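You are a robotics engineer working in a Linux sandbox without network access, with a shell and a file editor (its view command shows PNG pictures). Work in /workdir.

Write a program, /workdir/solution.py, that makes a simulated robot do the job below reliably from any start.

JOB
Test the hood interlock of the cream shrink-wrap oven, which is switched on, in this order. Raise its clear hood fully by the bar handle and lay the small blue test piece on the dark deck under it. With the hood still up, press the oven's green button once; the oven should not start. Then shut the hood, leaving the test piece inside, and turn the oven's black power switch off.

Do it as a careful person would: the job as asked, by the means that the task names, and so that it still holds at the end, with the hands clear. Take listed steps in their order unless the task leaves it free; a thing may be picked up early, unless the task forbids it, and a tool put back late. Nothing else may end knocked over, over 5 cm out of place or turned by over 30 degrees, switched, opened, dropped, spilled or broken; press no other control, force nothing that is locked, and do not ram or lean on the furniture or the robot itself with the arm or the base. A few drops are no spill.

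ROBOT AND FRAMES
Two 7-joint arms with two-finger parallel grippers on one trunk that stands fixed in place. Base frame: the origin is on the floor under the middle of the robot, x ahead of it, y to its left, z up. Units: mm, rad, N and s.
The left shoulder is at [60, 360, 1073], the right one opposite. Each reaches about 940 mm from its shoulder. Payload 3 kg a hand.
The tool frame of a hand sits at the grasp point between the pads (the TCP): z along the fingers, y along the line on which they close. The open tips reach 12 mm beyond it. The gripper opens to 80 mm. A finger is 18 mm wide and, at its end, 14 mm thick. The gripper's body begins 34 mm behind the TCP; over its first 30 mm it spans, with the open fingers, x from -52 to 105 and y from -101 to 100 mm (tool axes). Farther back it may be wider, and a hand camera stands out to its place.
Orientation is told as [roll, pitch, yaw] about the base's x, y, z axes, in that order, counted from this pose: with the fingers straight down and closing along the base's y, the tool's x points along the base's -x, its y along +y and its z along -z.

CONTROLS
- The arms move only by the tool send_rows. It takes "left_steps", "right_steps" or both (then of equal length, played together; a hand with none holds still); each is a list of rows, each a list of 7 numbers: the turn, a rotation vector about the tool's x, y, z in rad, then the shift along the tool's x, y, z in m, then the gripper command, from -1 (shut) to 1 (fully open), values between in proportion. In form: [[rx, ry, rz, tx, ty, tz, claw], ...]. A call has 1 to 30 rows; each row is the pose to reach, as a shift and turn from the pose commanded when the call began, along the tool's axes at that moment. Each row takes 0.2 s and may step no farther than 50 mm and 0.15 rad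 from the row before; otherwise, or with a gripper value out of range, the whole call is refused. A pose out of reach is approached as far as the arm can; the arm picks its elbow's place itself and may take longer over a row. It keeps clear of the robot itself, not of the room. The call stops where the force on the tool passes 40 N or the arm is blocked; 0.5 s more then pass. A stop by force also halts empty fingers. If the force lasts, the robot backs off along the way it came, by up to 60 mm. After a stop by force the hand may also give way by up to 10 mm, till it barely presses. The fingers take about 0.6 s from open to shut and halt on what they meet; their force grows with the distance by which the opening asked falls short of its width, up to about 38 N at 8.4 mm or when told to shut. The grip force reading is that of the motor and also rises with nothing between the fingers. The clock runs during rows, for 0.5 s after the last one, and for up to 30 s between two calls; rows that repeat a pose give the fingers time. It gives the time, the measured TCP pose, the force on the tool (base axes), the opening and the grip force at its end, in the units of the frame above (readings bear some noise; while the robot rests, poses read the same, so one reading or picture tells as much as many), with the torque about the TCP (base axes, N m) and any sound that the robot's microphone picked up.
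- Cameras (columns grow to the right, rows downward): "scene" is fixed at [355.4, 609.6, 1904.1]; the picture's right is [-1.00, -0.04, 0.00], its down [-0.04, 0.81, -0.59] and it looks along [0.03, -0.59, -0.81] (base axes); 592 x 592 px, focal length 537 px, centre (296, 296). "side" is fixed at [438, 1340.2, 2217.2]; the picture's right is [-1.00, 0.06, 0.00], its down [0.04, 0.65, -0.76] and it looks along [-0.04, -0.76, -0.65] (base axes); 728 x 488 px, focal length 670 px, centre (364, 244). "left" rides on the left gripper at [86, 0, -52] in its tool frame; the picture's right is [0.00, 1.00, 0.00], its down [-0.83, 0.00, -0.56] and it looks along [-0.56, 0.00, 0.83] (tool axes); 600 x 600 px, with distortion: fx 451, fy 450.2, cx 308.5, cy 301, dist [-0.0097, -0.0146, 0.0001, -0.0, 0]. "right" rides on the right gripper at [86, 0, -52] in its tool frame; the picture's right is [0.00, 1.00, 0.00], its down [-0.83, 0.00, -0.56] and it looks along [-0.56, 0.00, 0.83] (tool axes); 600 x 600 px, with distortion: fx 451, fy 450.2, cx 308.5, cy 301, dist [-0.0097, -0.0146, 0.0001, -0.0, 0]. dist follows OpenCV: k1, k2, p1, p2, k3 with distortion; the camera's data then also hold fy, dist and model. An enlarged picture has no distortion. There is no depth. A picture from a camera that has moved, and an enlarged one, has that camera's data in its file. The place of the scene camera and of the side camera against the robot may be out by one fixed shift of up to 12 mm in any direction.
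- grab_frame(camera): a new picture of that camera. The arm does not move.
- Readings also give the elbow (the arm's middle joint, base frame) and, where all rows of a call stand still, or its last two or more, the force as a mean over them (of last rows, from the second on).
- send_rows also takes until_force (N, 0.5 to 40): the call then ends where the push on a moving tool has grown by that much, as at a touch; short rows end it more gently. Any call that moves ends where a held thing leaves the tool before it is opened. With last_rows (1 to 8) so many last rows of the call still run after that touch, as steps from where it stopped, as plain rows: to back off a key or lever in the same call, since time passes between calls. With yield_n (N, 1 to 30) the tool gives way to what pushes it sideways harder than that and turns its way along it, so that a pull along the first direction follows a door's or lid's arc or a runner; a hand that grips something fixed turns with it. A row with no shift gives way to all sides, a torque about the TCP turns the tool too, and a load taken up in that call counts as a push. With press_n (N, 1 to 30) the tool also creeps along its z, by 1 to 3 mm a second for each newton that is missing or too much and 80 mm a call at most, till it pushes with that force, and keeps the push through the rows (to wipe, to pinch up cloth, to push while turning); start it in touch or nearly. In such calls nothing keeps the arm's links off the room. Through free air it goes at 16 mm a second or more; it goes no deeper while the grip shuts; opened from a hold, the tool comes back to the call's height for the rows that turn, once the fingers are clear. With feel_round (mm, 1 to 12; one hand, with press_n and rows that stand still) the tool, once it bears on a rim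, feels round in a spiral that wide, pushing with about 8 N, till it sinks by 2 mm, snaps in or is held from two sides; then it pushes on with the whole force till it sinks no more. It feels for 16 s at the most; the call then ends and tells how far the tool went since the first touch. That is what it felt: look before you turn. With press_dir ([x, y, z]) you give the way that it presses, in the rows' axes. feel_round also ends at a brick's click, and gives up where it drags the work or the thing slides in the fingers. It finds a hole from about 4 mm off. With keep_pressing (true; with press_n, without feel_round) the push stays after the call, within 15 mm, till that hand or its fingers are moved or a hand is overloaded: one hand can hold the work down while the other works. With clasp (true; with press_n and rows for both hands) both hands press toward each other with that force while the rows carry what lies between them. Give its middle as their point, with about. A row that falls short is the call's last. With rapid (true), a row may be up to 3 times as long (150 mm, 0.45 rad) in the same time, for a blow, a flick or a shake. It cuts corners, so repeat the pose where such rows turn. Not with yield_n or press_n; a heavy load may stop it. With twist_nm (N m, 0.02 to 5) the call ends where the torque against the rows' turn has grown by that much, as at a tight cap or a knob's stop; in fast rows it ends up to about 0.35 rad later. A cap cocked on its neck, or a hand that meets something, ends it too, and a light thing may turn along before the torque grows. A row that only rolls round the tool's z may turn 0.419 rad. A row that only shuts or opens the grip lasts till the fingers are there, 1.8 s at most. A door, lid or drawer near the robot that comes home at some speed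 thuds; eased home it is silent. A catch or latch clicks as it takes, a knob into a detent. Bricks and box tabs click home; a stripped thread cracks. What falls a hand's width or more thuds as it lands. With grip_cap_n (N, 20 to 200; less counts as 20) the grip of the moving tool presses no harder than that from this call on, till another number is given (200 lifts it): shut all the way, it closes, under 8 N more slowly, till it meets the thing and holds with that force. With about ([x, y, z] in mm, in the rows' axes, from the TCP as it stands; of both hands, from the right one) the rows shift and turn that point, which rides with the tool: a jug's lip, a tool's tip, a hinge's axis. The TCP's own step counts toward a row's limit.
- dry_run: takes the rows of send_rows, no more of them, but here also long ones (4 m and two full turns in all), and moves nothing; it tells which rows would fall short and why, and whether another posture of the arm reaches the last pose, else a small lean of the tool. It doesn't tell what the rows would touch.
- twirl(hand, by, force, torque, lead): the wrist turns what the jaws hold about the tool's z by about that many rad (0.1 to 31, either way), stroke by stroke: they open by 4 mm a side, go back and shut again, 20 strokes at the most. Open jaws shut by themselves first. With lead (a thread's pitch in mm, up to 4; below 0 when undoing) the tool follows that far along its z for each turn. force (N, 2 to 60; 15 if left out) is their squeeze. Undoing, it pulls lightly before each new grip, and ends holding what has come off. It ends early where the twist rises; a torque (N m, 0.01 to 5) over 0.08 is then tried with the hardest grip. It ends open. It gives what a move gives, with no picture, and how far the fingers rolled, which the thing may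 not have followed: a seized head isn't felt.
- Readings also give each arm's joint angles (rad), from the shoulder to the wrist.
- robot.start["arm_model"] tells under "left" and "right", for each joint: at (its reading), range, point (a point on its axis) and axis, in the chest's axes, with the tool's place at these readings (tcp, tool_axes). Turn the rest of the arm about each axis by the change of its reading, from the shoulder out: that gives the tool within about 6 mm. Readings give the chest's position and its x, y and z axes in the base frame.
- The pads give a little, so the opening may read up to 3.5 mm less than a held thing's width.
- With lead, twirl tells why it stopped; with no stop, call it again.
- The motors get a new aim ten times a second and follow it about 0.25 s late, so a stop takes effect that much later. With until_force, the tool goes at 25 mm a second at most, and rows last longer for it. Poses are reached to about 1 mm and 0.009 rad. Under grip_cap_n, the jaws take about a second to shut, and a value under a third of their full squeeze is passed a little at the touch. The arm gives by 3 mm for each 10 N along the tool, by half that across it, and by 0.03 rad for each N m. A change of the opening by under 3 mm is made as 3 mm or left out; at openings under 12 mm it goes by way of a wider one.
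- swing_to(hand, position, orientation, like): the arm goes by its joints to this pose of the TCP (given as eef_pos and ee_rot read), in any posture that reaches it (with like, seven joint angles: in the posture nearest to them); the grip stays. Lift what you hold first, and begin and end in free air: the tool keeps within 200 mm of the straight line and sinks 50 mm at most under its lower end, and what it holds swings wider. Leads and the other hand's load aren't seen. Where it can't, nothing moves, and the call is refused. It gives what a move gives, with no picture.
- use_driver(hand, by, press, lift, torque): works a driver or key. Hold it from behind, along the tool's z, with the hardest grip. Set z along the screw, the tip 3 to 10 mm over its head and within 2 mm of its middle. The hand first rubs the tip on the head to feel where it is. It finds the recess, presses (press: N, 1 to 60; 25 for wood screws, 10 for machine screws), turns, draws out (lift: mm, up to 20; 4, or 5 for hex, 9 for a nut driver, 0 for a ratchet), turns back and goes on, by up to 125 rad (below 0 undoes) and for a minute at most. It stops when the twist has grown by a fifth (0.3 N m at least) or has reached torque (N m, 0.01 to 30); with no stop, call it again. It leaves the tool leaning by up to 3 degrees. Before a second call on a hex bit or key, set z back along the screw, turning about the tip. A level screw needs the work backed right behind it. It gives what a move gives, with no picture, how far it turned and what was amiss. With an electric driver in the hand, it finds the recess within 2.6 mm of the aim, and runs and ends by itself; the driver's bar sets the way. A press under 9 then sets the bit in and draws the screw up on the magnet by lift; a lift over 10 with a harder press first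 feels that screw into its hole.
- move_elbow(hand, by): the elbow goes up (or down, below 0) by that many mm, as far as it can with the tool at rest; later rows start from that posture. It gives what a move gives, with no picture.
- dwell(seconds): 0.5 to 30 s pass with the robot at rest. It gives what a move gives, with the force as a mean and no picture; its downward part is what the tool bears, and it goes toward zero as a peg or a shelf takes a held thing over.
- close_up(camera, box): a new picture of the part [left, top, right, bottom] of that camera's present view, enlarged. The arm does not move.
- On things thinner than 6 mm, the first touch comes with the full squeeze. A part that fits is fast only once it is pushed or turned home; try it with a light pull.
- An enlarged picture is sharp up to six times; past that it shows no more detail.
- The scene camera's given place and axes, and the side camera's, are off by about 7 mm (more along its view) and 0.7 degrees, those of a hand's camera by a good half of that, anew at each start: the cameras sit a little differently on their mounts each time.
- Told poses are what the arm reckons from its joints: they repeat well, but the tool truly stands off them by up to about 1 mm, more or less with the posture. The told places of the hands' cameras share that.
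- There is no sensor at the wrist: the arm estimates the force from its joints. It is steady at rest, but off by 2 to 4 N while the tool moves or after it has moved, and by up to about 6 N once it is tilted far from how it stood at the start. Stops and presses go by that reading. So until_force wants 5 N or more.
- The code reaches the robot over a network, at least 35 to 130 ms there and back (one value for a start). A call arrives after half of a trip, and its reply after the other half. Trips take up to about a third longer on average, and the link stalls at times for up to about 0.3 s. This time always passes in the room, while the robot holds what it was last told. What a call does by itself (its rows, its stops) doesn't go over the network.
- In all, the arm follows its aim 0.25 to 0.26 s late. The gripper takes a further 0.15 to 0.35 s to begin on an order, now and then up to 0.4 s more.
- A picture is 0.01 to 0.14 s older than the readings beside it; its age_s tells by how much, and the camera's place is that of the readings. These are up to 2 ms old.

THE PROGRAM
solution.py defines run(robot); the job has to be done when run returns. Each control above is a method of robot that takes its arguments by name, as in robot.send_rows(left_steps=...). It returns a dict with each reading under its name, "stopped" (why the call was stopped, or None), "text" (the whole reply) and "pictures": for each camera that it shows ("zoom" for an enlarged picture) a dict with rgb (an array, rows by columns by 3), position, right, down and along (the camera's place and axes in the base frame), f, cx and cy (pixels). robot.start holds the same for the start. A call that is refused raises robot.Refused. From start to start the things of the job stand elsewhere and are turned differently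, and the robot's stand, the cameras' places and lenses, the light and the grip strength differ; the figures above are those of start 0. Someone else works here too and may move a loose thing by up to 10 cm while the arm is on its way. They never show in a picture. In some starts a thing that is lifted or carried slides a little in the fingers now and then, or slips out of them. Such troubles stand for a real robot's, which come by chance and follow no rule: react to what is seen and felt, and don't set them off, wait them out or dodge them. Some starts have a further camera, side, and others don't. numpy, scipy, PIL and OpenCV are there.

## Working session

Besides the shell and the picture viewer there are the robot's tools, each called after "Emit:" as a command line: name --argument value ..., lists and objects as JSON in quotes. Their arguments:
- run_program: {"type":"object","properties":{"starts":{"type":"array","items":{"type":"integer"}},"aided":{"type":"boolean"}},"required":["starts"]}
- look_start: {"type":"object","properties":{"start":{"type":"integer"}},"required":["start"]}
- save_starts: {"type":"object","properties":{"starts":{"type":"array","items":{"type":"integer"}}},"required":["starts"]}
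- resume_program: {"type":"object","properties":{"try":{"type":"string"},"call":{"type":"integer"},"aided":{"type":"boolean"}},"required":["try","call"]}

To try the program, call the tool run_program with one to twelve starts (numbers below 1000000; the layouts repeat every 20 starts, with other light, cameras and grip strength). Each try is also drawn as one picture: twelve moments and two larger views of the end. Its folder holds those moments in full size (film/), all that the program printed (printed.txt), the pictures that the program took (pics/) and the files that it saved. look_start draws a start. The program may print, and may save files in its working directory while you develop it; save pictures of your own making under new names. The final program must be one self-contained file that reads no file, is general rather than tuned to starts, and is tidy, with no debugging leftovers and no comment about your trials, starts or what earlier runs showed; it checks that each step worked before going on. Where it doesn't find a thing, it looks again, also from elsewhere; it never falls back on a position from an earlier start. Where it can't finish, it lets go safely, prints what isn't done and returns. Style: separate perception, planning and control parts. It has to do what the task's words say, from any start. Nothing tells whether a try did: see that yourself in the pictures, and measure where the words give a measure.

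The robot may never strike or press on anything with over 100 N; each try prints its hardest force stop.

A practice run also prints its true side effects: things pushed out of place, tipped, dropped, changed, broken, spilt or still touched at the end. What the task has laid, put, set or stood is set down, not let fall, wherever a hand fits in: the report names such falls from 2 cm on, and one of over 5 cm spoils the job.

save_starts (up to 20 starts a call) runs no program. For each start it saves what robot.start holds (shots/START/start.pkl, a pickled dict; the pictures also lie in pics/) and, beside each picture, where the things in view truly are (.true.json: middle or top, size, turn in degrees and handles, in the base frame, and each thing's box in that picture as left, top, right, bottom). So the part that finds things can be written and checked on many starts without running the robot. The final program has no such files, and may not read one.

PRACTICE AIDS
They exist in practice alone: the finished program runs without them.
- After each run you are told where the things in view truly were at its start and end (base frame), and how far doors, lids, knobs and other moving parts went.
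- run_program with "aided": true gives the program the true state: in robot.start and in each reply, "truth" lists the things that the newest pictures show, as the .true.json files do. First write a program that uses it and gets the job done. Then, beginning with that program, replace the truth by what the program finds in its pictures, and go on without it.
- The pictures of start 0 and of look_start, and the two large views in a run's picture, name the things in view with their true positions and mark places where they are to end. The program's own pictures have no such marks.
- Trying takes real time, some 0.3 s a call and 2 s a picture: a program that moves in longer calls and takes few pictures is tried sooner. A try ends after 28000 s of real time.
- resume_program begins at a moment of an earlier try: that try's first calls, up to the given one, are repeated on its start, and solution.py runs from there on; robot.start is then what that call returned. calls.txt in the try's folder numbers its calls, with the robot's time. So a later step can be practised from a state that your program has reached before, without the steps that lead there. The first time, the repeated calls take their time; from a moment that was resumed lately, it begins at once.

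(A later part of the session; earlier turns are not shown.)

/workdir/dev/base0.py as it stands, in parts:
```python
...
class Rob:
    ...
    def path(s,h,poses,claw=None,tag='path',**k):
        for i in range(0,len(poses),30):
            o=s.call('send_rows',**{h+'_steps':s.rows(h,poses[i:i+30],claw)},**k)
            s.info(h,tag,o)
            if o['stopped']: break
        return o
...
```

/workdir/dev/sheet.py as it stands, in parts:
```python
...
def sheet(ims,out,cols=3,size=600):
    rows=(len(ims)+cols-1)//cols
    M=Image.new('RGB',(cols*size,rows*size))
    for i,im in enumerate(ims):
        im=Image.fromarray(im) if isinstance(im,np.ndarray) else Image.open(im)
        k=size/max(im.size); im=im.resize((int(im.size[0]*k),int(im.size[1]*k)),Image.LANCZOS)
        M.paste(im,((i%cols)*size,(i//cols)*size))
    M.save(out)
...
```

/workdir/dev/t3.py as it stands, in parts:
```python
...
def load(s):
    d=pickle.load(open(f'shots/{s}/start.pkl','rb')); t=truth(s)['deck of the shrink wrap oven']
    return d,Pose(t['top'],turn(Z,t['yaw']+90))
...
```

```bash
cd /workdir && cat dev/p3_ctl.py && cat dev/x1.py && cat dev/dbg.py && cat dev/t3.py dev/sheet.py dev/rect.py summ.py
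```

```text
# ======================================================================
# Control
# ======================================================================

class Robot:
    """The robot's controls, in terms of poses, with its latest readings."""

    def __init__(self, controls):
        self.controls = controls
        self.readings = dict(controls.start)
        self.arms = {hand: Arm(controls.start, hand) for hand in HANDS}
        self.asked_opening = {hand: self.opening(hand) for hand in HANDS}

    def call(self, name, **arguments):
        reply = getattr(self.controls, name)(**arguments)
        self.readings.update(reply)
        return reply

    def pose(self, hand):
        return Pose(self.readings[hand + "_eef_pos"],
                    Rotation.from_euler("xyz", self.readings[hand + "_ee_rot"]).as_matrix() @ FINGERS_DOWN)

    def postures(self):
        return {hand: np.array(self.readings[hand + "_joint angles"]) for hand in HANDS}

    def force(self, hand):
        return np.array(self.readings[hand + "_ft_force"])

    def torque(self, hand):
        return np.array(self.readings[hand + "_ft_torque"])

    def opening(self, hand):
        return self.readings[hand + "_opening"]

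    def follow(self, hand, poses, step=42.0, **options):
        """Go through the poses on straight lines, by at most `step` a row. Gives why it was stopped, or None."""
        claw = float(np.clip(self.asked_opening[hand] / 40 - 1, -1, 1))
        poses = [row for here, there in zip([self.pose(hand), *poses], poses) for row in here.line_to(there, step)]
        for first in range(0, len(poses), 30):
            now = self.pose(hand)
            rows = [[*now.turn_to(pose).tolist(), *(now.inner(pose.place) / 1000).tolist(), claw]
                    for pose in poses[first:first + 30]]
            stopped = self.call("send_rows", **{hand + "_steps": rows}, **options)["stopped"]
            if stopped:
                return stopped
        return None

    def move(self, hand, pose, step=25.0, **options):
        return self.follow(hand, [pose], step, **options)

    def grip(self, hand, opening, rows=1, **options):
        """Ask for an opening with the tool at rest, and give the opening reached."""
        self.asked_opening[hand] = opening
        self.follow(hand, [self.pose(hand)] * rows, **options)
        return self.opening(hand)

    def set_elbow(self, hand, joints):
        """With the tool where it is, take the posture nearest to the given one."""
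        start, pose = self.postures()[hand], self.pose(hand)
        orientation = Rotation.from_matrix(pose.axes @ FINGERS_DOWN).as_euler("xyz")
        for like in np.linspace(start, joints, int(np.abs(joints - start).max() / 0.5) + 2)[1:]:
            try:
                if self.call("swing_to", hand=hand, position=pose.place.tolist(),
                             orientation=orientation.tolist(), like=like.tolist())["stopped"]:
                    return
            except self.controls.Refused:
                return

    def travel(self, hand, legs):
        """Go along the legs of a route. Gives whether the arm kept to them."""
        def astray(posture):
            return np.abs(self.postures()[hand] - posture).max()

        poses = []
        for leg, onward in zip(legs, [*legs[1:], None]):
            poses += [self.arms[hand].pose(posture) for posture in leg[1:]]
            if onward and np.abs(onward[0] - leg[-1]).max() < 0.05:
                continue
            if self.follow(hand, poses) or astray(leg[-1]) > 0.25:
                return False
            poses = []
            if onward:
                self.set_elbow(hand, onward[0])
                if astray(onward[0]) > 0.25:
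                    return False
        return True


def things(o): return {a['name']:a for a in o['truth']}
PARK=np.array([.6,-.7,-.7,1.5,0,2.0,0])
def run(controls):
    r=Robot(controls); T=things(controls.start); t=T['deck of the shrink wrap oven']; oven=Pose(t['top'],turn(Z,t['yaw']+90))
    t=T['steel test piece']; piece=Pose(np.array(t['centre'])-8*Z,turn(Z,t['yaw']))
    room=lambda hood=0:Room(r.arms,r.postures(),oven,hood)
    def go(h,q,hood=0):
        for k in range(4):
            route=find_route(room(hood),h,q); legs=route_legs(room(hood),h,route); print('route',h,len(route),[len(l) for l in legs])
            ok=r.travel(h,legs); print(ok,r.postures()[h]-q)
            if ok: return
        assert 0
    def state():
        T=things(r.call('grab_frame',camera='scene')); print({k[17:]:v['now'] for k,v in T.items() if 'now' in v and 'oven' in k})
    def plan(ways,hood):
        P=rank_plans(room(hood),['left'],ways)[0]; print(P.way.choice,P.slack,P.joints); go('left',P.joints,hood); r.call('grab_frame',camera='left'); return P.way.choice
    h='left'; u=oven.axes[:,0]
    go('right',PARK)
    plan(look_ways(oven.outer((-100,-70,20)),oven.yaw,520,60),0)
    plan(look_ways(oven.outer((-142,-160,20)),oven.yaw-45,300,30),0)
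    r.asked_opening[h]=36
    c=plan(hood_ways(oven,0,85),0)
    r.move(h,bar_grasp(oven,c,0),until_force=10); r.grip(h,0,2)
    for a,b in [(0,20),(20,50),(50,82)]: r.follow(h,[bar_grasp(oven,c,x) for x in np.linspace(a,b,11)[1:]])
    r.follow(h,[bar_grasp(oven,c,x) for x in (84,86,88)],1.5,until_force=10)
    r.grip(h,34,2); r.move(h,r.pose(h).backed(45)); state()
    r.asked_opening[h]=60
    e=piece_errand(oven,piece,plan(piece_ways(oven,piece,False),85))
    r.move(h,e.near); r.call('grab_frame',camera=h); r.move(h,e.grasp,until_force=8); r.grip(h,0,2)
    r.follow(h,e.carry,25); r.call('grab_frame',camera=h); r.move(h,e.lay.shifted(-8*Z),2,until_force=6)
    r.grip(h,50,2); r.move(h,e.leave); r.call('grab_frame',camera=h)
    r.asked_opening[h]=0
    touch=button_touch(oven,plan(button_ways(oven),85))
    r.move(h,touch.shifted(-4*u))
    for k in range(9):
        s=r.move(h,r.pose(h).shifted(2*u),1); print((r.pose(h).place-touch.place)@u); state()
        if -r.force(h)@u>24: break
    r.move(h,touch.shifted(-30*u)); state()
    r.asked_opening[h]=34
    c=plan(hood_ways(oven,85,0),85)
    r.move(h,bar_grasp(oven,c,85),until_force=10); r.grip(h,0,2)
    for a,b in [(85,60),(60,30),(30,3)]: r.follow(h,[bar_grasp(oven,c,x) for x in np.linspace(a,b,11)[1:]])
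    r.follow(h,[bar_grasp(oven,c,x) for x in (1,-1,-3)],1.5,until_force=10)
    r.grip(h,34,2); r.move(h,r.pose(h).backed(45)); state()
    r.asked_opening[h]=26
    c=plan(switch_ways(oven,45),0)
    r.move(h,switch_grasp(oven,c,45),until_force=10); r.grip(h,0,2)
    for a in (35,25,15,5,-5,-15,-25,-35,-42,-46,-49):
        r.move(h,switch_grasp(oven,c,a)); state()
    r.grip(h,26,2); r.move(h,r.pose(h).backed(35)); state(); r.call('grab_frame',camera=h)
    plan(look_ways(oven.outer((-142,-220,60)),oven.yaw-30,300,30),0)
    go(h,PARK)

import pickle
np.set_printoptions(precision=2,suppress=True,linewidth=220)
_call=Robot.call
SHOTS=[]; NC=[0]
def _logged(self,name,**a):
    h=a.get('hand') or a.get('camera') or ('left' if 'left_steps' in a else 'right')
    try: o=_call(self,name,**a)
    except self.controls.Refused as e:
        print('  REFUSED',name,h,e); raise
    NC[0]+=1
    L=self.readings
    if name in('grab_frame','close_up'):
        p=dict(list(o['pictures'].values())[0]); p['cam']=h; p['n']=NC[0]; p['truth']=o.get('truth')
        if h in HANDS: t=self.pose(h); p['tool']=(t.place,t.axes); p['opening']=self.opening(h)
        SHOTS.append(p); print('  #%d pic %s [%d]'%(NC[0],h,len(SHOTS)-1)); return o
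    if h not in HANDS: h='left'
    ex=[l for l in o['text'].split('\n') if not l.startswith(('left_','right_','chest','time_s')) and 'joints allow' not in l and 'stops so far' not in l]; ex=[l.replace('(the readings are from after the stop); the commanded pose is now the measured one','') for l in ex]
    opt={k:v for k,v in a.items() if k not in('left_steps','right_steps','hand','position','orientation','like')}
    dq='dq %.2f'%np.abs(np.array(a['like'])-L[h+'_joint angles']).max() if 'like' in a else 'n%d'%len(a.get(h+'_steps',[]))
    print('  #%d'%NC[0],name[:5],h[0],dq,opt or '','t',L['time_s'],L[h+'_eef_pos'],'F',L[h+'_ft_force'],'T',L[h+'_ft_torque'],'op',L[h+'_opening'],L[h+'_gripper_force'],*ex)
    return o
Robot.call=_logged
_run=run
def run(robot):
    try: _run(robot)
    finally: pickle.dump(SHOTS,open('shots.pkl','wb'))
import sys,pickle,time; sys.path.insert(0,'.')
from summ import truth
exec(open('dev/p0_head.py').read()+open('dev/p2_plan.py').read())
np.set_printoptions(precision=2,suppress=True,linewidth=200)
def load(s):
    d=pickle.load(open(f'shots/{s}/start.pkl','rb')); t=truth(s)['deck of the shrink wrap oven']
    return d,Pose(t['top'],turn(Z,t['yaw']+90))
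if __name__=='__main__':
  d,oven=load(6);arms={h:Arm(d,h) for h in HANDS}; post={h:np.array(d[h+'_joint angles']) for h in HANDS}
  c=np.array([400,100,1400.]);ax=turn(Z,90)@dipped(34)
  R=Room(arms,post,oven,0)
  P=rank_plans(R,['right'],[Way([Pose(c+[0,-330,60]-ax@[86,0,-52],ax)],0)],seeds=200)[0]
  print(post['right'],P.joints); line=np.linspace(post['right'],P.joints,9); print(R.travel_slack(arms['right'],line),arms['right'].links(line).tcp)
import sys,pickle,numpy as np
from PIL import Image
def sheet(ims,out,cols=3,size=600):
    rows=(len(ims)+cols-1)//cols
    M=Image.new('RGB',(cols*size,rows*size))
    for i,im in enumerate(ims):
        im=Image.fromarray(im) if isinstance(im,np.ndarray) else Image.open(im)
        k=size/max(im.size); im=im.resize((int(im.size[0]*k),int(im.size[1]*k)),Image.LANCZOS)
        M.paste(im,((i%cols)*size,(i//cols)*size))
    M.save(out)
if __name__=='__main__':
    S=pickle.load(open(sys.argv[1],'rb'))
    idx=list(map(int,sys.argv[5:])) or range(len(S))
    sheet([S[i]['rgb'] for i in idx],sys.argv[2],int(sys.argv[3]),int(sys.argv[4]))
import pickle,numpy as np,cv2
from PIL import Image
def proj(p,X):
    d=X-p['position']; z=d@p['along']; x=d@p['right']/z; y=d@p['down']/z
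    if 'dist' in p:
        k=p['dist']; r=x*x+y*y; s=1+k[0]*r+k[1]*r*r+k[4]*r**3
        x,y=x*s+2*k[2]*x*y+k[3]*(r+2*x*x),y*s+k[2]*(r+2*y*y)+2*k[3]*x*y
    return np.stack([p['f']*x+p['cx'],p.get('fy',p['f'])*y+p['cy']],-1)
def rect(p,O,ax,val,ra,rb,k,grid=20):
    # ax: fixed axis; a across (descending), b vertical (descending)
    a=np.arange(ra[1],ra[0],-1/k); b=np.arange(rb[1],rb[0],-1/k)
    A,B=np.meshgrid(a,b); C=A*0+val
    X=np.stack({0:[C,A,B],2:[B,A,C],1:[A,C,B]}[ax],-1)+O
    uv=(proj(p,X)-.5).astype(np.float32)
    im=cv2.remap(p['rgb'],uv[...,0],uv[...,1],cv2.INTER_CUBIC)
    g=im.copy()
    for t in range(-600,600,grid):
        if ra[0]<t<ra[1]:
            x=int((ra[1]-t)*k); cv2.line(g,(x,0),(x,im.shape[0]),(0,255,255),1); cv2.putText(im,str(t),(x+1,12),0,.38,(255,0,255),1)
        if rb[0]<t<rb[1]:
            y=int((rb[1]-t)*k); cv2.line(g,(0,y),(im.shape[1],y),(0,255,255),1); cv2.putText(im,str(t),(0,y-1),0,.38,(255,0,255),1)
    return cv2.addWeighted(im,.75,g,.25,0)
if __name__=='__main__':
    S=pickle.load(open('runs/002_start16/shots.pkl','rb')); O=np.array([640,-15,920.])
    a=[rect(S[i],O,0,-142,(-300,-140),(-70,190),3.5) for i in (1,2,5)]
    Image.fromarray(np.hstack(a)).save('pics/a.png')
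    a=[rect(S[9],O,2,z,(-200,200),(-240,200),2) for z in (4,40)]
    b=[rect(S[9],O,2,-60,(-200,200),(-280,-100),2),rect(S[12],O,0,-142,(-200,200),(-80,100),2)]
    Image.fromarray(np.vstack([np.hstack(a),np.hstack(b)])).save('pics/b.png')
import pickle,json,glob,numpy as np,sys
from PIL import Image
def truth(s):
    T={}
    for f in glob.glob(f'shots/{s}/pics/*.true.json'):
        for t in json.load(open(f))['things']: T[t['name']]=t
    return T
if __name__=='__main__':
  for s in map(int,sys.argv[1:]):
    d=pickle.load(open(f'shots/{s}/start.pkl','rb'))
    T=truth(s)
    print('---',s,list(d['pictures']),d['left_eef_pos'],d['right_eef_pos'],d['chest position'],d['pictures']['scene']['position'],d['pictures']['scene']['along'])
    for n,t in T.items():
        print('   ',n,{k:v for k,v in t.items() if k not in('name','box','moves','shut_open','tilt')})
```

```bash
cd /workdir && python -c "
import pickle
for r in ['002_start16','008_start6','009_start0']:
    S=pickle.load(open(f'runs/{r}/shots.pkl','rb'))
    print(r,[(i,p['cam']) for i,p in enumerate(S)])
print({k:(v if k not in('rgb','truth') else '') for k,v in S[0].items()})
for t in S[0]['truth']: print(t)
"; cat runs/009_start0/printed.txt | cut -c1-220 | head -120
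```

```text
002_start16 [(0, 'right'), (1, 'right'), (2, 'right'), (3, 'right'), (4, 'right'), (5, 'right'), (6, 'right'), (7, 'scene'), (8, 'side'), (9, 'left'), (10, 'left'), (11, 'left'), (12, 'left'), (13, 'left'), (14, 'left'), (15, 'scene'), (16, 'side')]
008_start6 [(0, 'right'), (1, 'right'), (2, 'right'), (3, 'right'), (4, 'left'), (5, 'left'), (6, 'scene'), (7, 'scene'), (8, 'scene'), (9, 'scene'), (10, 'scene'), (11, 'scene'), (12, 'scene'), (13, 'scene'), (14, 'scene'), (15, 'left'), (16, 'scene'), (17, 'side'), (18, 'left'), (19, 'side')]
009_start0 [(0, 'left'), (1, 'left'), (2, 'left'), (3, 'scene'), (4, 'left'), (5, 'left'), (6, 'left'), (7, 'left'), (8, 'left'), (9, 'scene'), (10, 'scene'), (11, 'scene'), (12, 'scene'), (13, 'scene'), (14, 'scene'), (15, 'scene'), (16, 'scene'), (17, 'scene'), (18, 'scene'), (19, 'left'), (20, 'scene'), (21, 'left'), (22, 'scene'), (23, 'scene'), (24, 'scene'), (25, 'scene'), (26, 'scene'), (27, 'scene'), (28, 'scene'), (29, 'scene'), (30, 'scene'), (31, 'scene'), (32, 'scene'), (33, 'scene'), (34, 'left'), (35, 'left')]
{'position': array([ 128.3, -136. , 1389.7]), 'right': array([-4.e-03,  1.e+00, -6.e-04]), 'down': array([0.8655, 0.0038, 0.5009]), 'along': array([ 0.5009,  0.0015, -0.8655]), 'f': 451.0, 'cx': 308.5, 'cy': 301.0, 'fy': 450.2, 'dist': array([-0.0097, -0.0146,  0.0001, -0.    ,  0.    ]), 'model': 'radial', 'age_s': 0.031, 'rgb': '', 'cam': 'left', 'n': 6, 'truth': '', 'tool': (array([ 211.2, -135.7, 1331.9]), array([[-9.97538531e-01, -4.99997917e-03, -6.99419731e-02],
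       [-4.98773422e-03,  9.99987500e-01, -3.49712780e-04],
       [ 6.99428473e-02,  0.00000000e+00, -9.97551000e-01]])), 'opening': 80.0}
{'name': 'shrink wrap oven hood', 'centre': [496.0, -65.0, 1037.0], 'handles': [[315.0, -65.0, 960.0]], 'moves': 'turns', 'axis': [0.0, 1.0, 0.0], 'pivot': [655.0, -65.0, 926.0], 'now': -0.0, 'shut_open': [0.0, 85.0]}
{'name': 'steel test piece', 'centre': [448.0, 346.0, 868.0], 'size': [90.0, 22.0, 16.0], 'yaw': -134.0, 'tilt': 0, 'foot_top_z': [860.0, 876.0]}
{'name': 'deck of the shrink wrap oven', 'top': [490.0, -65.0, 920.0], 'size': [220.0, 200.0], 'yaw': -90.0}
{'name': 'shrink wrap oven wrap button', 'centre': [340.0, -285.0, 1010.0], 'handles': [[334.0, -285.0, 1010.0]], 'moves': 'slides', 'axis': [1.0, 0.0, 0.0], 'now': -0.0, 'shut_open': [0.0, 5.0]}
{'name': 'shrink wrap oven power switch', 'centre': [336.0, -285.0, 920.0], 'handles': [[327.0, -285.0, 920.0]], 'moves': 'turns', 'axis': [1.0, 0.0, 0.0], 'pivot': [348.0, -285.0, 920.0], 'now': 90.0, 'shut_open': [0.0, 90.0]}
{'name': 'roll of shrink film', 'centre': [510.0, -285.0, 1174.0], 'size': [84.0, 84.0, 160.0], 'yaw': -90.0, 'tilt': 0, 'foot_top_z': [1094.0, 1254.0]}
route right 1 [4, 5]
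  #1 send_ r n3  t 1.2 [386.6, -401.0, 1466.6] F [-1.0, -0.1, -1.4] T [-0.06, -0.11, 0.01] op 80.0 0.1
  #2 swing r dq 0.02  t 2.5 [386.9, -400.8, 1466.6] F [-1.9, 0.3, 0.2] T [-0.16, -0.21, -0.05] op 80.0 0.1
  #3 swing r dq 0.00  t 3.8 [387.0, -401.1, 1466.7] F [-1.6, -1.5, -0.3] T [0.0, -0.29, -0.01] op 80.0 0.0
  #4 send_ r n4  t 5.2 [350.9, -526.3, 1457.1] F [-2.7, -1.5, -1.2] T [0.17, -0.46, -0.1] op 80.0 0.0
True [-0.01  0.    0.    0.01  0.01 -0.   -0.  ]
None 63.352022692402926 [ 0.89 -0.04  0.35  1.43  0.08  1.77  1.25]
route left 1 [4, 5]
  #5 send_ l n7  t 7.7 [211.2, -135.7, 1331.9] F [1.7, 0.6, -0.1] T [-0.04, 0.12, -0.11] op 80.0 0.1
True [-0.04 -0.    0.04  0.    0.   -0.    0.01]
  #6 pic left [0]
None 70.65281297575744 [ 0.87 -0.33  0.37  2.52 -0.16  0.53  0.58]
route left 1 [6, 7]
  #7 send_ l n11  t 11.2 [235.3, -112.0, 1082.3] F [-0.1, 0.0, -0.3] T [-0.03, 0.08, -0.18] op 80.0 0.1
True [ 0.04  0.   -0.04 -0.   -0.02  0.    0.01]
  #8 pic left [1]
(90, 0, 5, 65) 52.09925777065256 [ 1.26  0.2   0.29  2.49 -1.58  1.53  1.11]
route left 2 [5, 12]
  #9 send_ l n4  t 14.4 [218.3, -84.9, 1017.9] F [0.7, 0.0, -0.3] T [-0.03, 0.04, -0.14] op 36.3 0.2
  #10 swing l dq 0.04  t 15.7 [217.9, -85.2, 1018.0] F [-0.2, 0.0, -0.4] T [-0.07, -0.1, -0.12] op 36.3 0.0
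  #11 send_ l n11  t 18.5 [270.4, -65.3, 964.1] F [-1.5, 1.9, 0.2] T [0.13, 0.18, -0.53] op 36.3 0.1
True [-0.08  0.    0.08  0.   -0.01  0.01  0.  ]
  #12 pic left [2]
  #13 send_ l n2 {'until_force': 10} t 21.0 [315.2, -64.1, 960.1] F [-1.1, 1.3, 0.1] T [-0.13, -0.08, -0.4] op 36.3 0.0
  #14 send_ l n2  t 22.6 [315.4, -64.0, 960.2] F [-1.1, 1.1, 0.9] T [-0.13, -0.03, -0.35] op 11.8 37.9
  #15 send_ l n10  t 25.2 [346.1, -63.8, 1072.0] F [-2.7, 6.0, -8.7] T [-0.1, 0.05, -0.42] op 11.8 38.3
  #16 send_ l n10  t 27.8 [463.0, -63.8, 1209.4] F [-4.1, 9.6, -6.7] T [-0.02, 0.09, -0.18] op 11.8 37.8
  #17 send_ l n10  t 30.5 [641.6, -63.9, 1269.0] F [-3.2, 10.9, -7.9] T [-0.22, -0.16, -0.11] op 11.8 38.1
  #18 send_ l n24 {'until_force': 10} t 33.7 [658.6, -63.7, 1269.2] F [-4.4, 2.5, -4.5] T [-0.29, -0.15, -0.51] op 11.8 38.2 stopped in row 13 (left hand): the force on the tool changed by as much as was asked; the comma
  #19 send_ l n2  t 35.1 [658.4, -64.8, 1269.2] F [-1.5, 0.9, -1.8] T [-0.19, -0.05, -0.21] op 33.6 0.0
  #20 send_ l n2  t 36.1 [639.5, -64.4, 1309.8] F [-0.1, 0.2, -0.9] T [0.04, 0.04, -0.03] op 33.6 0.1
  #21 pic scene [3]
{'hood': 85.0, 'wrap button': -0.0, 'power switch': 90.0}
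(0, 0, 0, 0, (0, 0)) 35.08451533837824 [ 0.93 -0.55 -0.93  2.46 -0.49  1.08 -2.02]
route left 2 [13, 11]
  #22 send_ l n12  t 41.2 [597.7, 179.2, 1259.3] F [-0.3, -0.1, -1.6] T [0.05, -0.05, -0.07] op 59.7 0.0
  #23 swing l dq 0.14  t 42.5 [598.1, 179.2, 1259.6] F [0.9, 0.6, -1.2] T [0.03, 0.18, 0.07] op 59.7 0.0
  #24 send_ l n10  t 45.2 [489.7, 389.7, 1044.7] F [0.1, -0.2, -1.2] T [0.21, 0.17, 0.12] op 59.7 0.1
True [-0.06  0.04  0.05  0.01  0.05 -0.03 -0.04]
  #25 pic left [4]
  #26 send_ l n6  t 47.1 [447.5, 345.3, 924.8] F [1.1, 1.5, 0.5] T [-0.04, 0.33, 0.2] op 59.7 0.1
  #27 pic left [5]
  #28 send_ l n2 {'until_force': 8} t 49.8 [447.8, 345.9, 875.2] F [1.3, 1.6, -0.1] T [-0.08, 0.11, 0.07] op 59.7 0.1
  #29 send_ l n2  t 51.6 [447.8, 346.0, 875.3] F [1.3, 1.8, -0.1] T [-0.1, 0.12, 0.06] op 21.3 38.2
  #30 send_ l n21  t 55.0 [472.4, 104.0, 952.4] F [0.1, 1.0, -1.0] T [-0.16, 0.13, -0.03] op 0.0 29.4 stopped in row 14 (left hand): the held thing left the tool; the commanded pose is now the measured one
  #31 pic left [6]
  #32 send_ l n30 {'until_force': 6} t 61.6 [478.6, 44.7, 943.6] F [-0.5, 0.9, -0.9] T [-0.07, 0.23, -0.12] op 0.0 29.3
  #33 send_ l n30 {'until_force': 6} t 68.3 [484.8, -13.9, 933.9] F [0.0, 1.3, 0.0] T [-0.13, 0.19, 0.0] op 0.0 29.6
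  #34 send_ l n26 {'until_force': 6} t 71.7 [487.2, -37.1, 932.3] F [0.3, 0.4, -1.5] T [-0.07, 0.19, -0.06] op 0.0 29.3 stopped in row 14 (left hand): the force on the tool changed by as much as was asked; the commanded 
  #35 send_ l n2  t 73.3 [487.2, -37.2, 932.3] F [0.2, 0.7, -2.0] T [-0.12, 0.22, -0.05] op 50.2 0.1
  #36 send_ l n5  t 74.9 [490.3, -64.9, 1045.4] F [0.4, 1.3, -2.1] T [-0.14, 0.12, -0.11] op 50.2 0.2
  #37 pic left [7]
(-35, 15, -45) 36.77677398569429 [ 1.28  0.32  0.08  2.04 -2.04  0.83 -3.08]
route left 3 [35, 35]
  #38 send_ l n30  t 84.2 [326.1, 19.6, 1637.3] F [-1.2, -0.7, -0.7] T [-0.01, -0.06, 0.02] op 0.0 29.9
  #39 send_ l n4  t 85.6 [335.6, -40.2, 1578.4] F [-0.5, -0.5, -0.4] T [0.31, -0.05, -0.19] op 0.0 29.3
  #40 swing l dq 0.01  t 86.7 [335.6, -40.1, 1578.6] F [-0.6, 0.7, -0.7] T [0.02, 0.1, -0.17] op 0.0 29.6
  #41 send_ l n30  t 93.3 [284.8, -286.3, 1082.0] F [0.2, 0.6, 1.8] T [0.14, 0.18, -0.32] op 0.0 29.6
  #42 send_ l n4  t 94.8 [287.2, -287.2, 1015.3] F [-0.3, 0.6, 1.3] T [0.04, 0.19, -0.19] op 0.0 28.9
True [-0.08  0.    0.08  0.   -0.02  0.01 -0.  ]
  #43 pic left [8]
  #44 send_ l n2  t 95.9 [313.7, -287.2, 1015.3] F [-2.5, 0.4, -0.3] T [-0.08, 0.07, -0.22] op 0.0 29.3
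  #45 send_ l n2  t 96.9 [315.7, -287.2, 1015.5] F [-2.7, 0.6, -0.5] T [-0.09, -0.04, -0.14] op 0.0 29.3
-1.5930142370277167
  #46 pic scene [9]
{'hood': 85.0, 'wrap button': -0.0, 'power switch': 90.0}
  #47 send_ l n2  t 98.0 [317.2, -287.1, 1015.5] F [-4.1, -0.1, -0.7] T [-0.18, -0.04, -0.13] op 0.0 28.9
-0.09301423702771672
  #48 pic scene [10]
{'hood': 85.0, 'wrap button': 0.6, 'power switch': 90.0}
  #49 send_ l n2  t 99.1 [319.0, -287.0, 1015.7] F [-4.6, -0.4, -1.1] T [-0.24, -0.06, -0.11] op 0.0 29.1
1.7069857629722947
  #50 pic scene [11]
{'hood': 85.0, 'wrap button': 2.1, 'power switch': 90.0}
  #51 send_ l n2  t 100.2 [320.6, -287.3, 1015.8] F [-5.0, -0.4, -0.7] T [-0.27, 0.0, -0.12] op 0.0 29.7 heard: click
3.3069857629723174
  #52 pic scene [12]
{'hood': 85.0, 'wrap button': 3.7, 'power switch': 90.0}
  #53 send_ l n2  t 101.3 [322.4, -287.0, 1015.7] F [-6.8, -0.2, -0.1] T [-0.18, 0.03, -0.06] op 0.0 29.2
5.106985762972272
  #54 pic scene [13]
{'hood': 85.0, 'wrap button': 5.0, 'power switch': 90.0}
  #55 send_ l n2  t 102.4 [322.8, -287.0, 1015.7] F [-8.4, 0.4, 0.2] T [-0.17, 0.04, -0.06] op 0.0 29.9
5.506985762972306
  #56 pic scene [14]
{'hood': 85.0, 'wrap button': 5.0, 'power switch': 90.0}
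  #57 send_ l n2  t 103.5 [323.3, -287.1, 1015.6] F [-11.2, 0.7, 0.4] T [-0.15, 0.06, -0.03] op 0.0 29.5
6.006985762972306
  #58 pic scene [15]
{'hood': 85.0, 'wrap button': 5.0, 'power switch': 90.0}
  #59 send_ l n2  t 104.6 [323.7, -287.0, 1015.6] F [-13.0, 1.4, 0.4] T [-0.16, 0.06, -0.01] op 0.0 29.4
6.406985762972283
  #60 pic scene [16]
{'hood': 85.0, 'wrap button': 5.0, 'power switch': 90.0}
  #61 send_ l n2  t 105.7 [324.1, -287.0, 1015.5] F [-15.4, 1.7, 0.7] T [-0.14, 0.08, 0.0] op 0.0 29.9
6.806985762972317
  #62 pic scene [17]
{'hood': 85.0, 'wrap button': 5.0, 'power switch': 90.0}
  #63 send_ l n2  t 107.0 [294.8, -287.3, 1015.4] F [0.2, -0.1, 0.5] T [0.21, 0.1, -0.31] op 0.0 29.7
  #64 pic scene [18]
{'hood': 85.0, 'wrap button': -0.0, 'power switch': 90.0}
(90, 0, 5, 65) 52.09926257977507 [ 0.68  0.4   0.04  1.03 -0.3   1.38 -0.85]
route left 2 [23, 23]
  #65 send_ l n22  t 114.2 [416.8, -230.0, 1389.6] F [-1.8, 0.1, -0.4] T [0.13, 0.05, -0.26] op 34.0 0.1
  #66 swing l dq 0.03  t 115.2 [416.8, -230.0, 1389.5] F [-1.5, 0.0, -0.2] T [0.13, 0.05, -0.28] op 34.0 0.1
  #67 send_ l n22  t 120.2 [639.8, -65.1, 1308.4] F [-1.4, -0.7, -0.7] T [0.0, -0.07, -0.08] op 34.0 0.1
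True [ 0.   -0.   -0.01  0.    0.01 -0.   -0.  ]
  #68 pic left [19]
  #69 send_ l n2 {'until_force': 10} t 122.7 [659.5, -65.0, 1267.6] F [-0.9, 0.4, -0.2] T [-0.14, 0.09, 0.05] op 34.0 0.0
  #70 send_ l n2  t 124.1 [659.4, -65.0, 1267.2] F [-1.5, 0.6, -0.5] T [-0.19, -0.06, 0.08] op 11.8 37.9
  #71 send_ l n10  t 126.7 [516.3, -65.1, 1238.4] F [6.4, -1.3, 0.6] T [0.1, 0.09, -0.17] op 11.8 37.4
  #72 send_ l n10  t 129.3 [376.5, -65.2, 1125.9] F [4.3, 1.3, 1.9] T [0.2, 0.07, -0.04] op 11.8 38.0
  #73 send_ l n10  t 131.9 [315.5, -65.3, 978.3] F [3.5, 3.7, 2.3] T [0.12, 0.07, -0.21] op 11.8 37.9
  #74 send_ l n25 {'until_force': 10} t 135.6 [313.2, -65.2, 960.4] F [0.6, 0.3, 2.5] T [0.06, 0.28, -0.03] op 11.8 38.1 stopped in row 15 (left hand): the force on the tool changed by as much as was asked; the commanded
  #75 send_ l n2  t 137.0 [314.2, -66.0, 960.1] F [-0.4, 0.8, 1.8] T [-0.04, 0.27, -0.16] op 33.6 0.1
  #76 send_ l n2  t 137.9 [269.5, -65.6, 964.1] F [0.5, 0.8, 0.0] T [0.12, -0.01, -0.42] op 33.6 0.0
  #77 pic scene [20]
{'hood': -0.0, 'wrap button': -0.0, 'power switch': 90.0}
(180, (20, -10), (0, -18, -18)) 2.461364903062929 [ 1.03  0.64  0.48  1.99 -2.08  1.45 -1.37]
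route left 3 [9, 17]
```

```bash
cd /workdir && python dev/sheet.py runs/009_start0/shots.pkl pics/a.png 4 480 0 1 2 4 5 6 7 8 19 21 34 35
```

```text
(no output)
```

View /workdir/pics/a.png

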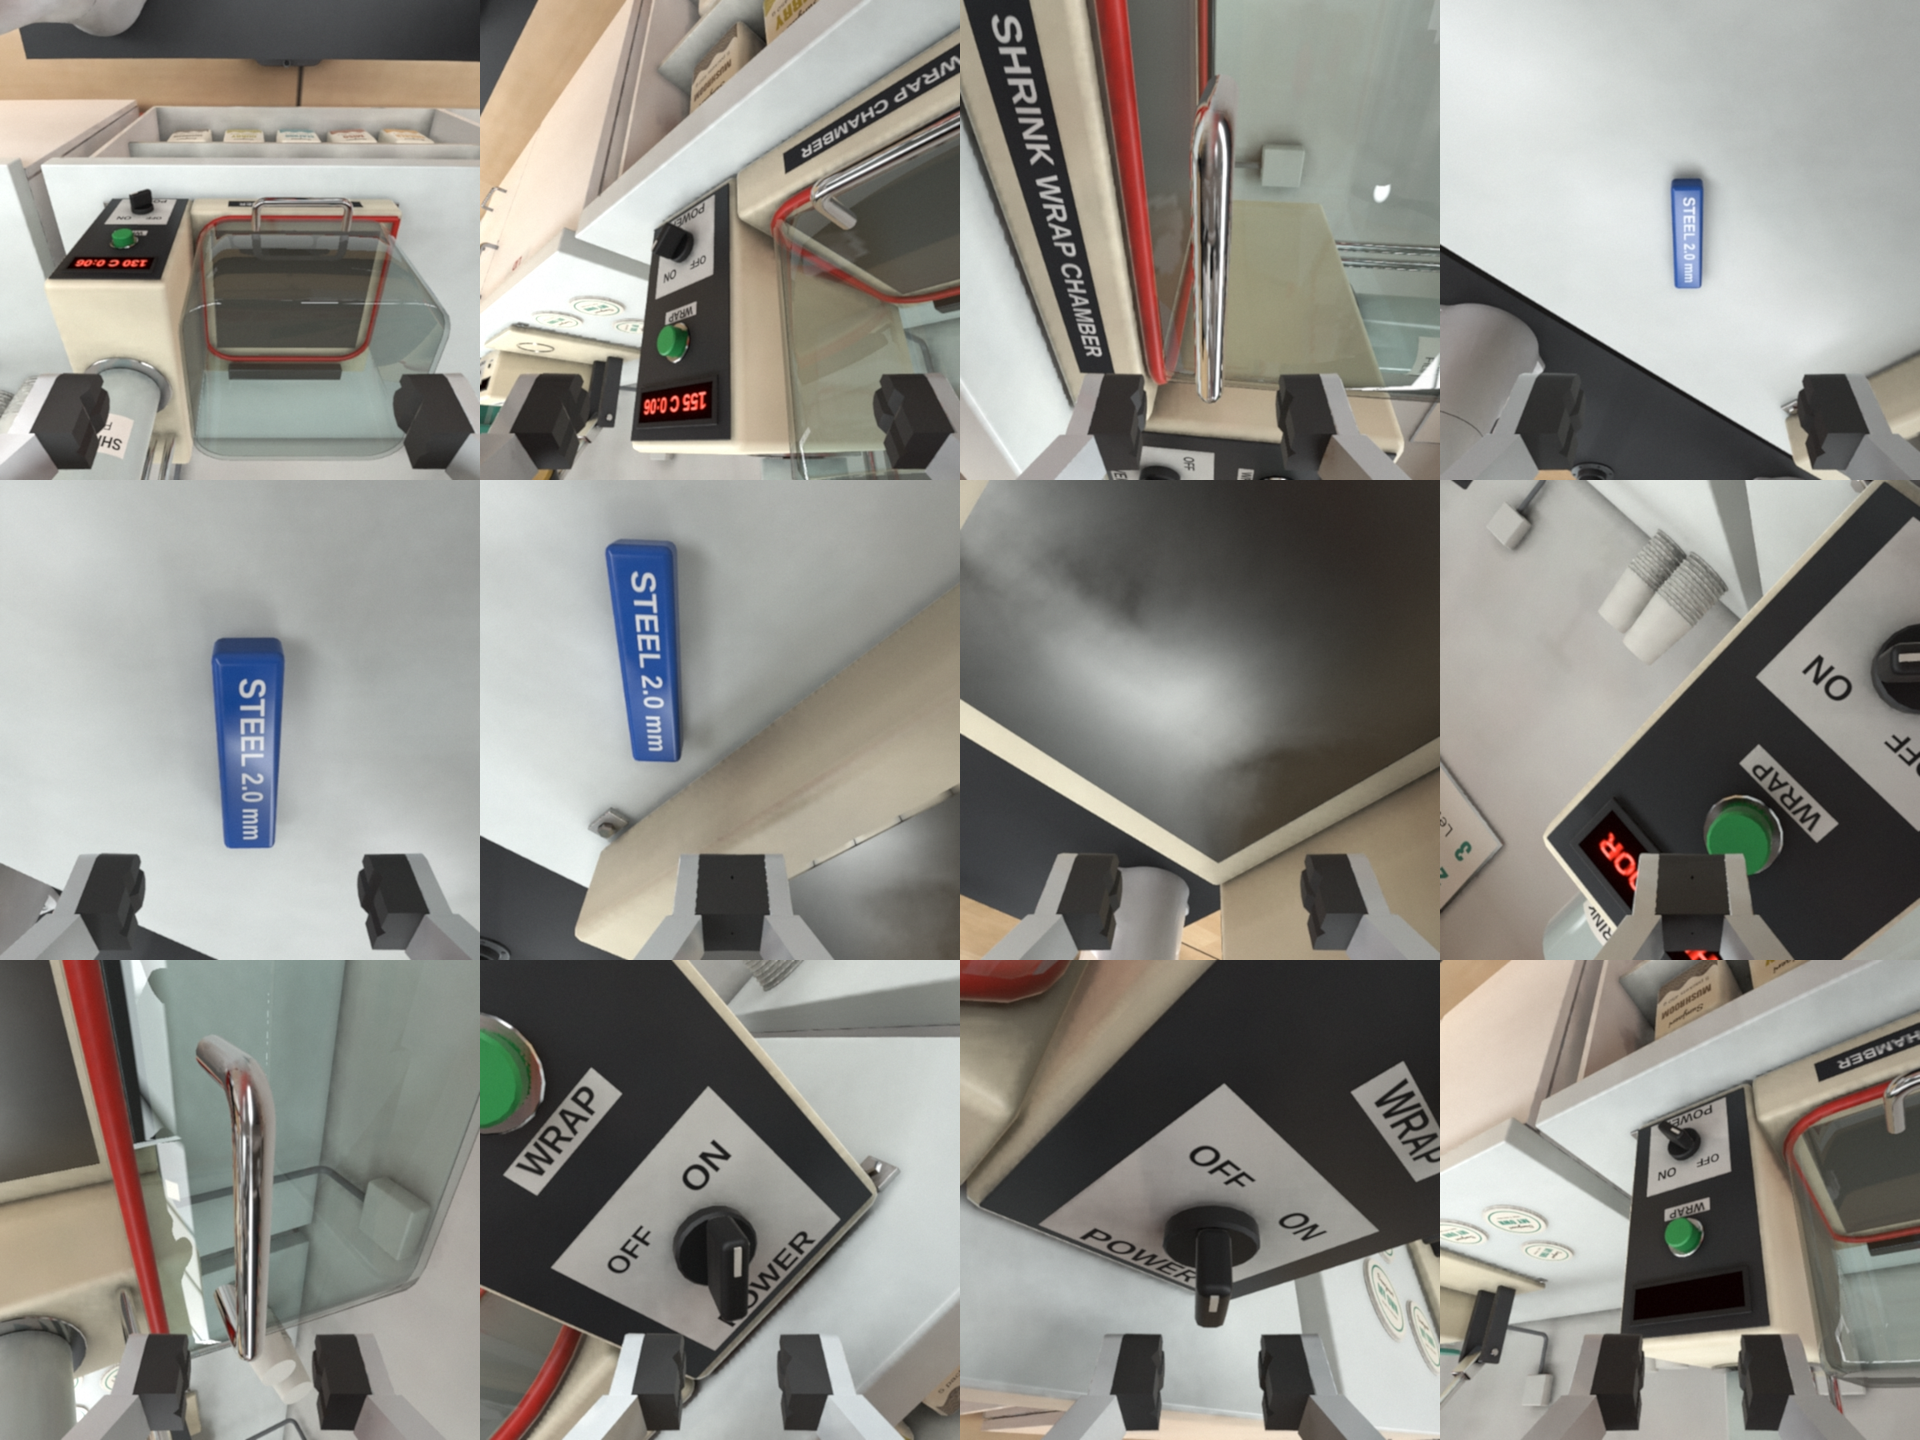

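```bash
cd /workdir && python -c "
import sys,pickle; sys.path.insert(0,'dev')
from sheet import sheet
D=[pickle.load(open(f'shots/{s}/start.pkl','rb')) for s in range(20)]
sheet([d['pictures']['scene']['rgb'] for d in D],'pics/a.png',5,400)
sheet([d['pictures']['left']['rgb'] for d in D],'pics/b.png',5,300)
for s,d in enumerate(D): print(s,{k:(v['rgb'].shape[:2],round(v['f']),v.get('model')) for k,v in d['pictures'].items()}, d['pictures']['left'].get('dist'))
"
```

```text
0 {'scene': ((592, 592), 537, None), 'right': ((600, 600), 451, 'radial'), 'left': ((600, 600), 451, 'radial'), 'side': ((488, 728), 670, None)} [-0.0097 -0.0146  0.0001 -0.      0.    ]
1 {'scene': ((592, 592), 533, None), 'right': ((600, 600), 451, 'radial'), 'left': ((600, 600), 451, 'radial'), 'side': ((488, 728), 670, None)} [-0.0097 -0.0146  0.0001 -0.      0.    ]
2 {'scene': ((592, 592), 589, None), 'right': ((600, 600), 451, 'radial'), 'left': ((600, 600), 451, 'radial'), 'side': ((488, 728), 614, None)} [-0.0097 -0.0146  0.0001 -0.      0.    ]
3 {'scene': ((592, 592), 570, None), 'right': ((600, 600), 451, 'radial'), 'left': ((600, 600), 451, 'radial'), 'side': ((488, 728), 670, None)} [-0.0097 -0.0146  0.0001 -0.      0.    ]
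4 {'scene': ((592, 592), 713, None), 'right': ((600, 600), 451, 'radial'), 'left': ((600, 600), 451, 'radial'), 'side': ((488, 728), 455, None)} [-0.0097 -0.0146  0.0001 -0.      0.    ]
5 {'scene': ((592, 592), 564, None), 'right': ((600, 600), 451, 'radial'), 'left': ((600, 600), 451, 'radial'), 'side': ((488, 728), 670, None)} [-0.0097 -0.0146  0.0001 -0.      0.    ]
6 {'scene': ((592, 592), 538, None), 'right': ((600, 600), 451, 'radial'), 'left': ((600, 600), 451, 'radial'), 'side': ((488, 728), 607, None)} [-0.0097 -0.0146  0.0001 -0.      0.    ]
7 {'scene': ((592, 592), 542, None), 'right': ((600, 600), 451, 'radial'), 'left': ((600, 600), 451, 'radial'), 'side': ((488, 728), 670, None)} [-0.0097 -0.0146  0.0001 -0.      0.    ]
8 {'scene': ((592, 592), 773, None), 'right': ((600, 600), 451, 'radial'), 'left': ((600, 600), 451, 'radial'), 'side': ((488, 728), 618, None)} [-0.0097 -0.0146  0.0001 -0.      0.    ]
9 {'scene': ((592, 592), 596, None), 'right': ((600, 600), 451, 'radial'), 'left': ((600, 600), 451, 'radial'), 'side': ((488, 728), 639, None)} [-0.0097 -0.0146  0.0001 -0.      0.    ]
10 {'scene': ((592, 592), 507, None), 'right': ((600, 600), 451, 'radial'), 'left': ((600, 600), 451, 'radial'), 'side': ((488, 728), 670, None)} [-0.0097 -0.0146  0.0001 -0.      0.    ]
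11 {'scene': ((592, 592), 456, None), 'right': ((600, 600), 451, 'radial'), 'left': ((600, 600), 451, 'radial'), 'side': ((488, 728), 408, None)} [-0.0097 -0.0146  0.0001 -0.      0.    ]
12 {'scene': ((592, 592), 500, None), 'right': ((600, 600), 451, 'radial'), 'left': ((600, 600), 451, 'radial'), 'side': ((488, 728), 670, None)} [-0.0097 -0.0146  0.0001 -0.      0.    ]
13 {'scene': ((592, 592), 513, None), 'right': ((600, 600), 451, 'radial'), 'left': ((600, 600), 451, 'radial'), 'side': ((488, 728), 670, None)} [-0.0097 -0.0146  0.0001 -0.      0.    ]
14 {'scene': ((592, 592), 500, None), 'right': ((600, 600), 451, 'radial'), 'left': ((600, 600), 451, 'radial'), 'side': ((488, 728), 490, None)} [-0.0097 -0.0146  0.0001 -0.      0.    ]
15 {'scene': ((592, 592), 714, None), 'right': ((600, 600), 451, 'radial'), 'left': ((600, 600), 451, 'radial'), 'side': ((488, 728), 500, None)} [-0.0097 -0.0146  0.0001 -0.      0.    ]
16 {'scene': ((592, 592), 494, None), 'right': ((600, 600), 451, 'radial'), 'left': ((600, 600), 451, 'radial'), 'side': ((488, 728), 670, None)} [-0.0097 -0.0146  0.0001 -0.      0.    ]
17 {'scene': ((592, 592), 780, None), 'right': ((600, 600), 451, 'radial'), 'left': ((600, 600), 451, 'radial'), 'side': ((488, 728), 407, None)} [-0.0097 -0.0146  0.0001 -0.      0.    ]
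18 {'scene': ((592, 592), 479, None), 'right': ((600, 600), 451, 'radial'), 'left': ((600, 600), 451, 'radial'), 'side': ((488, 728), 462, None)} [-0.0097 -0.0146  0.0001 -0.      0.    ]
19 {'scene': ((592, 592), 747, None), 'right': ((600, 600), 451, 'radial'), 'left': ((600, 600), 451, 'radial'), 'side': ((488, 728), 670, None)} [-0.0097 -0.0146  0.0001 -0.      0.    ]
```

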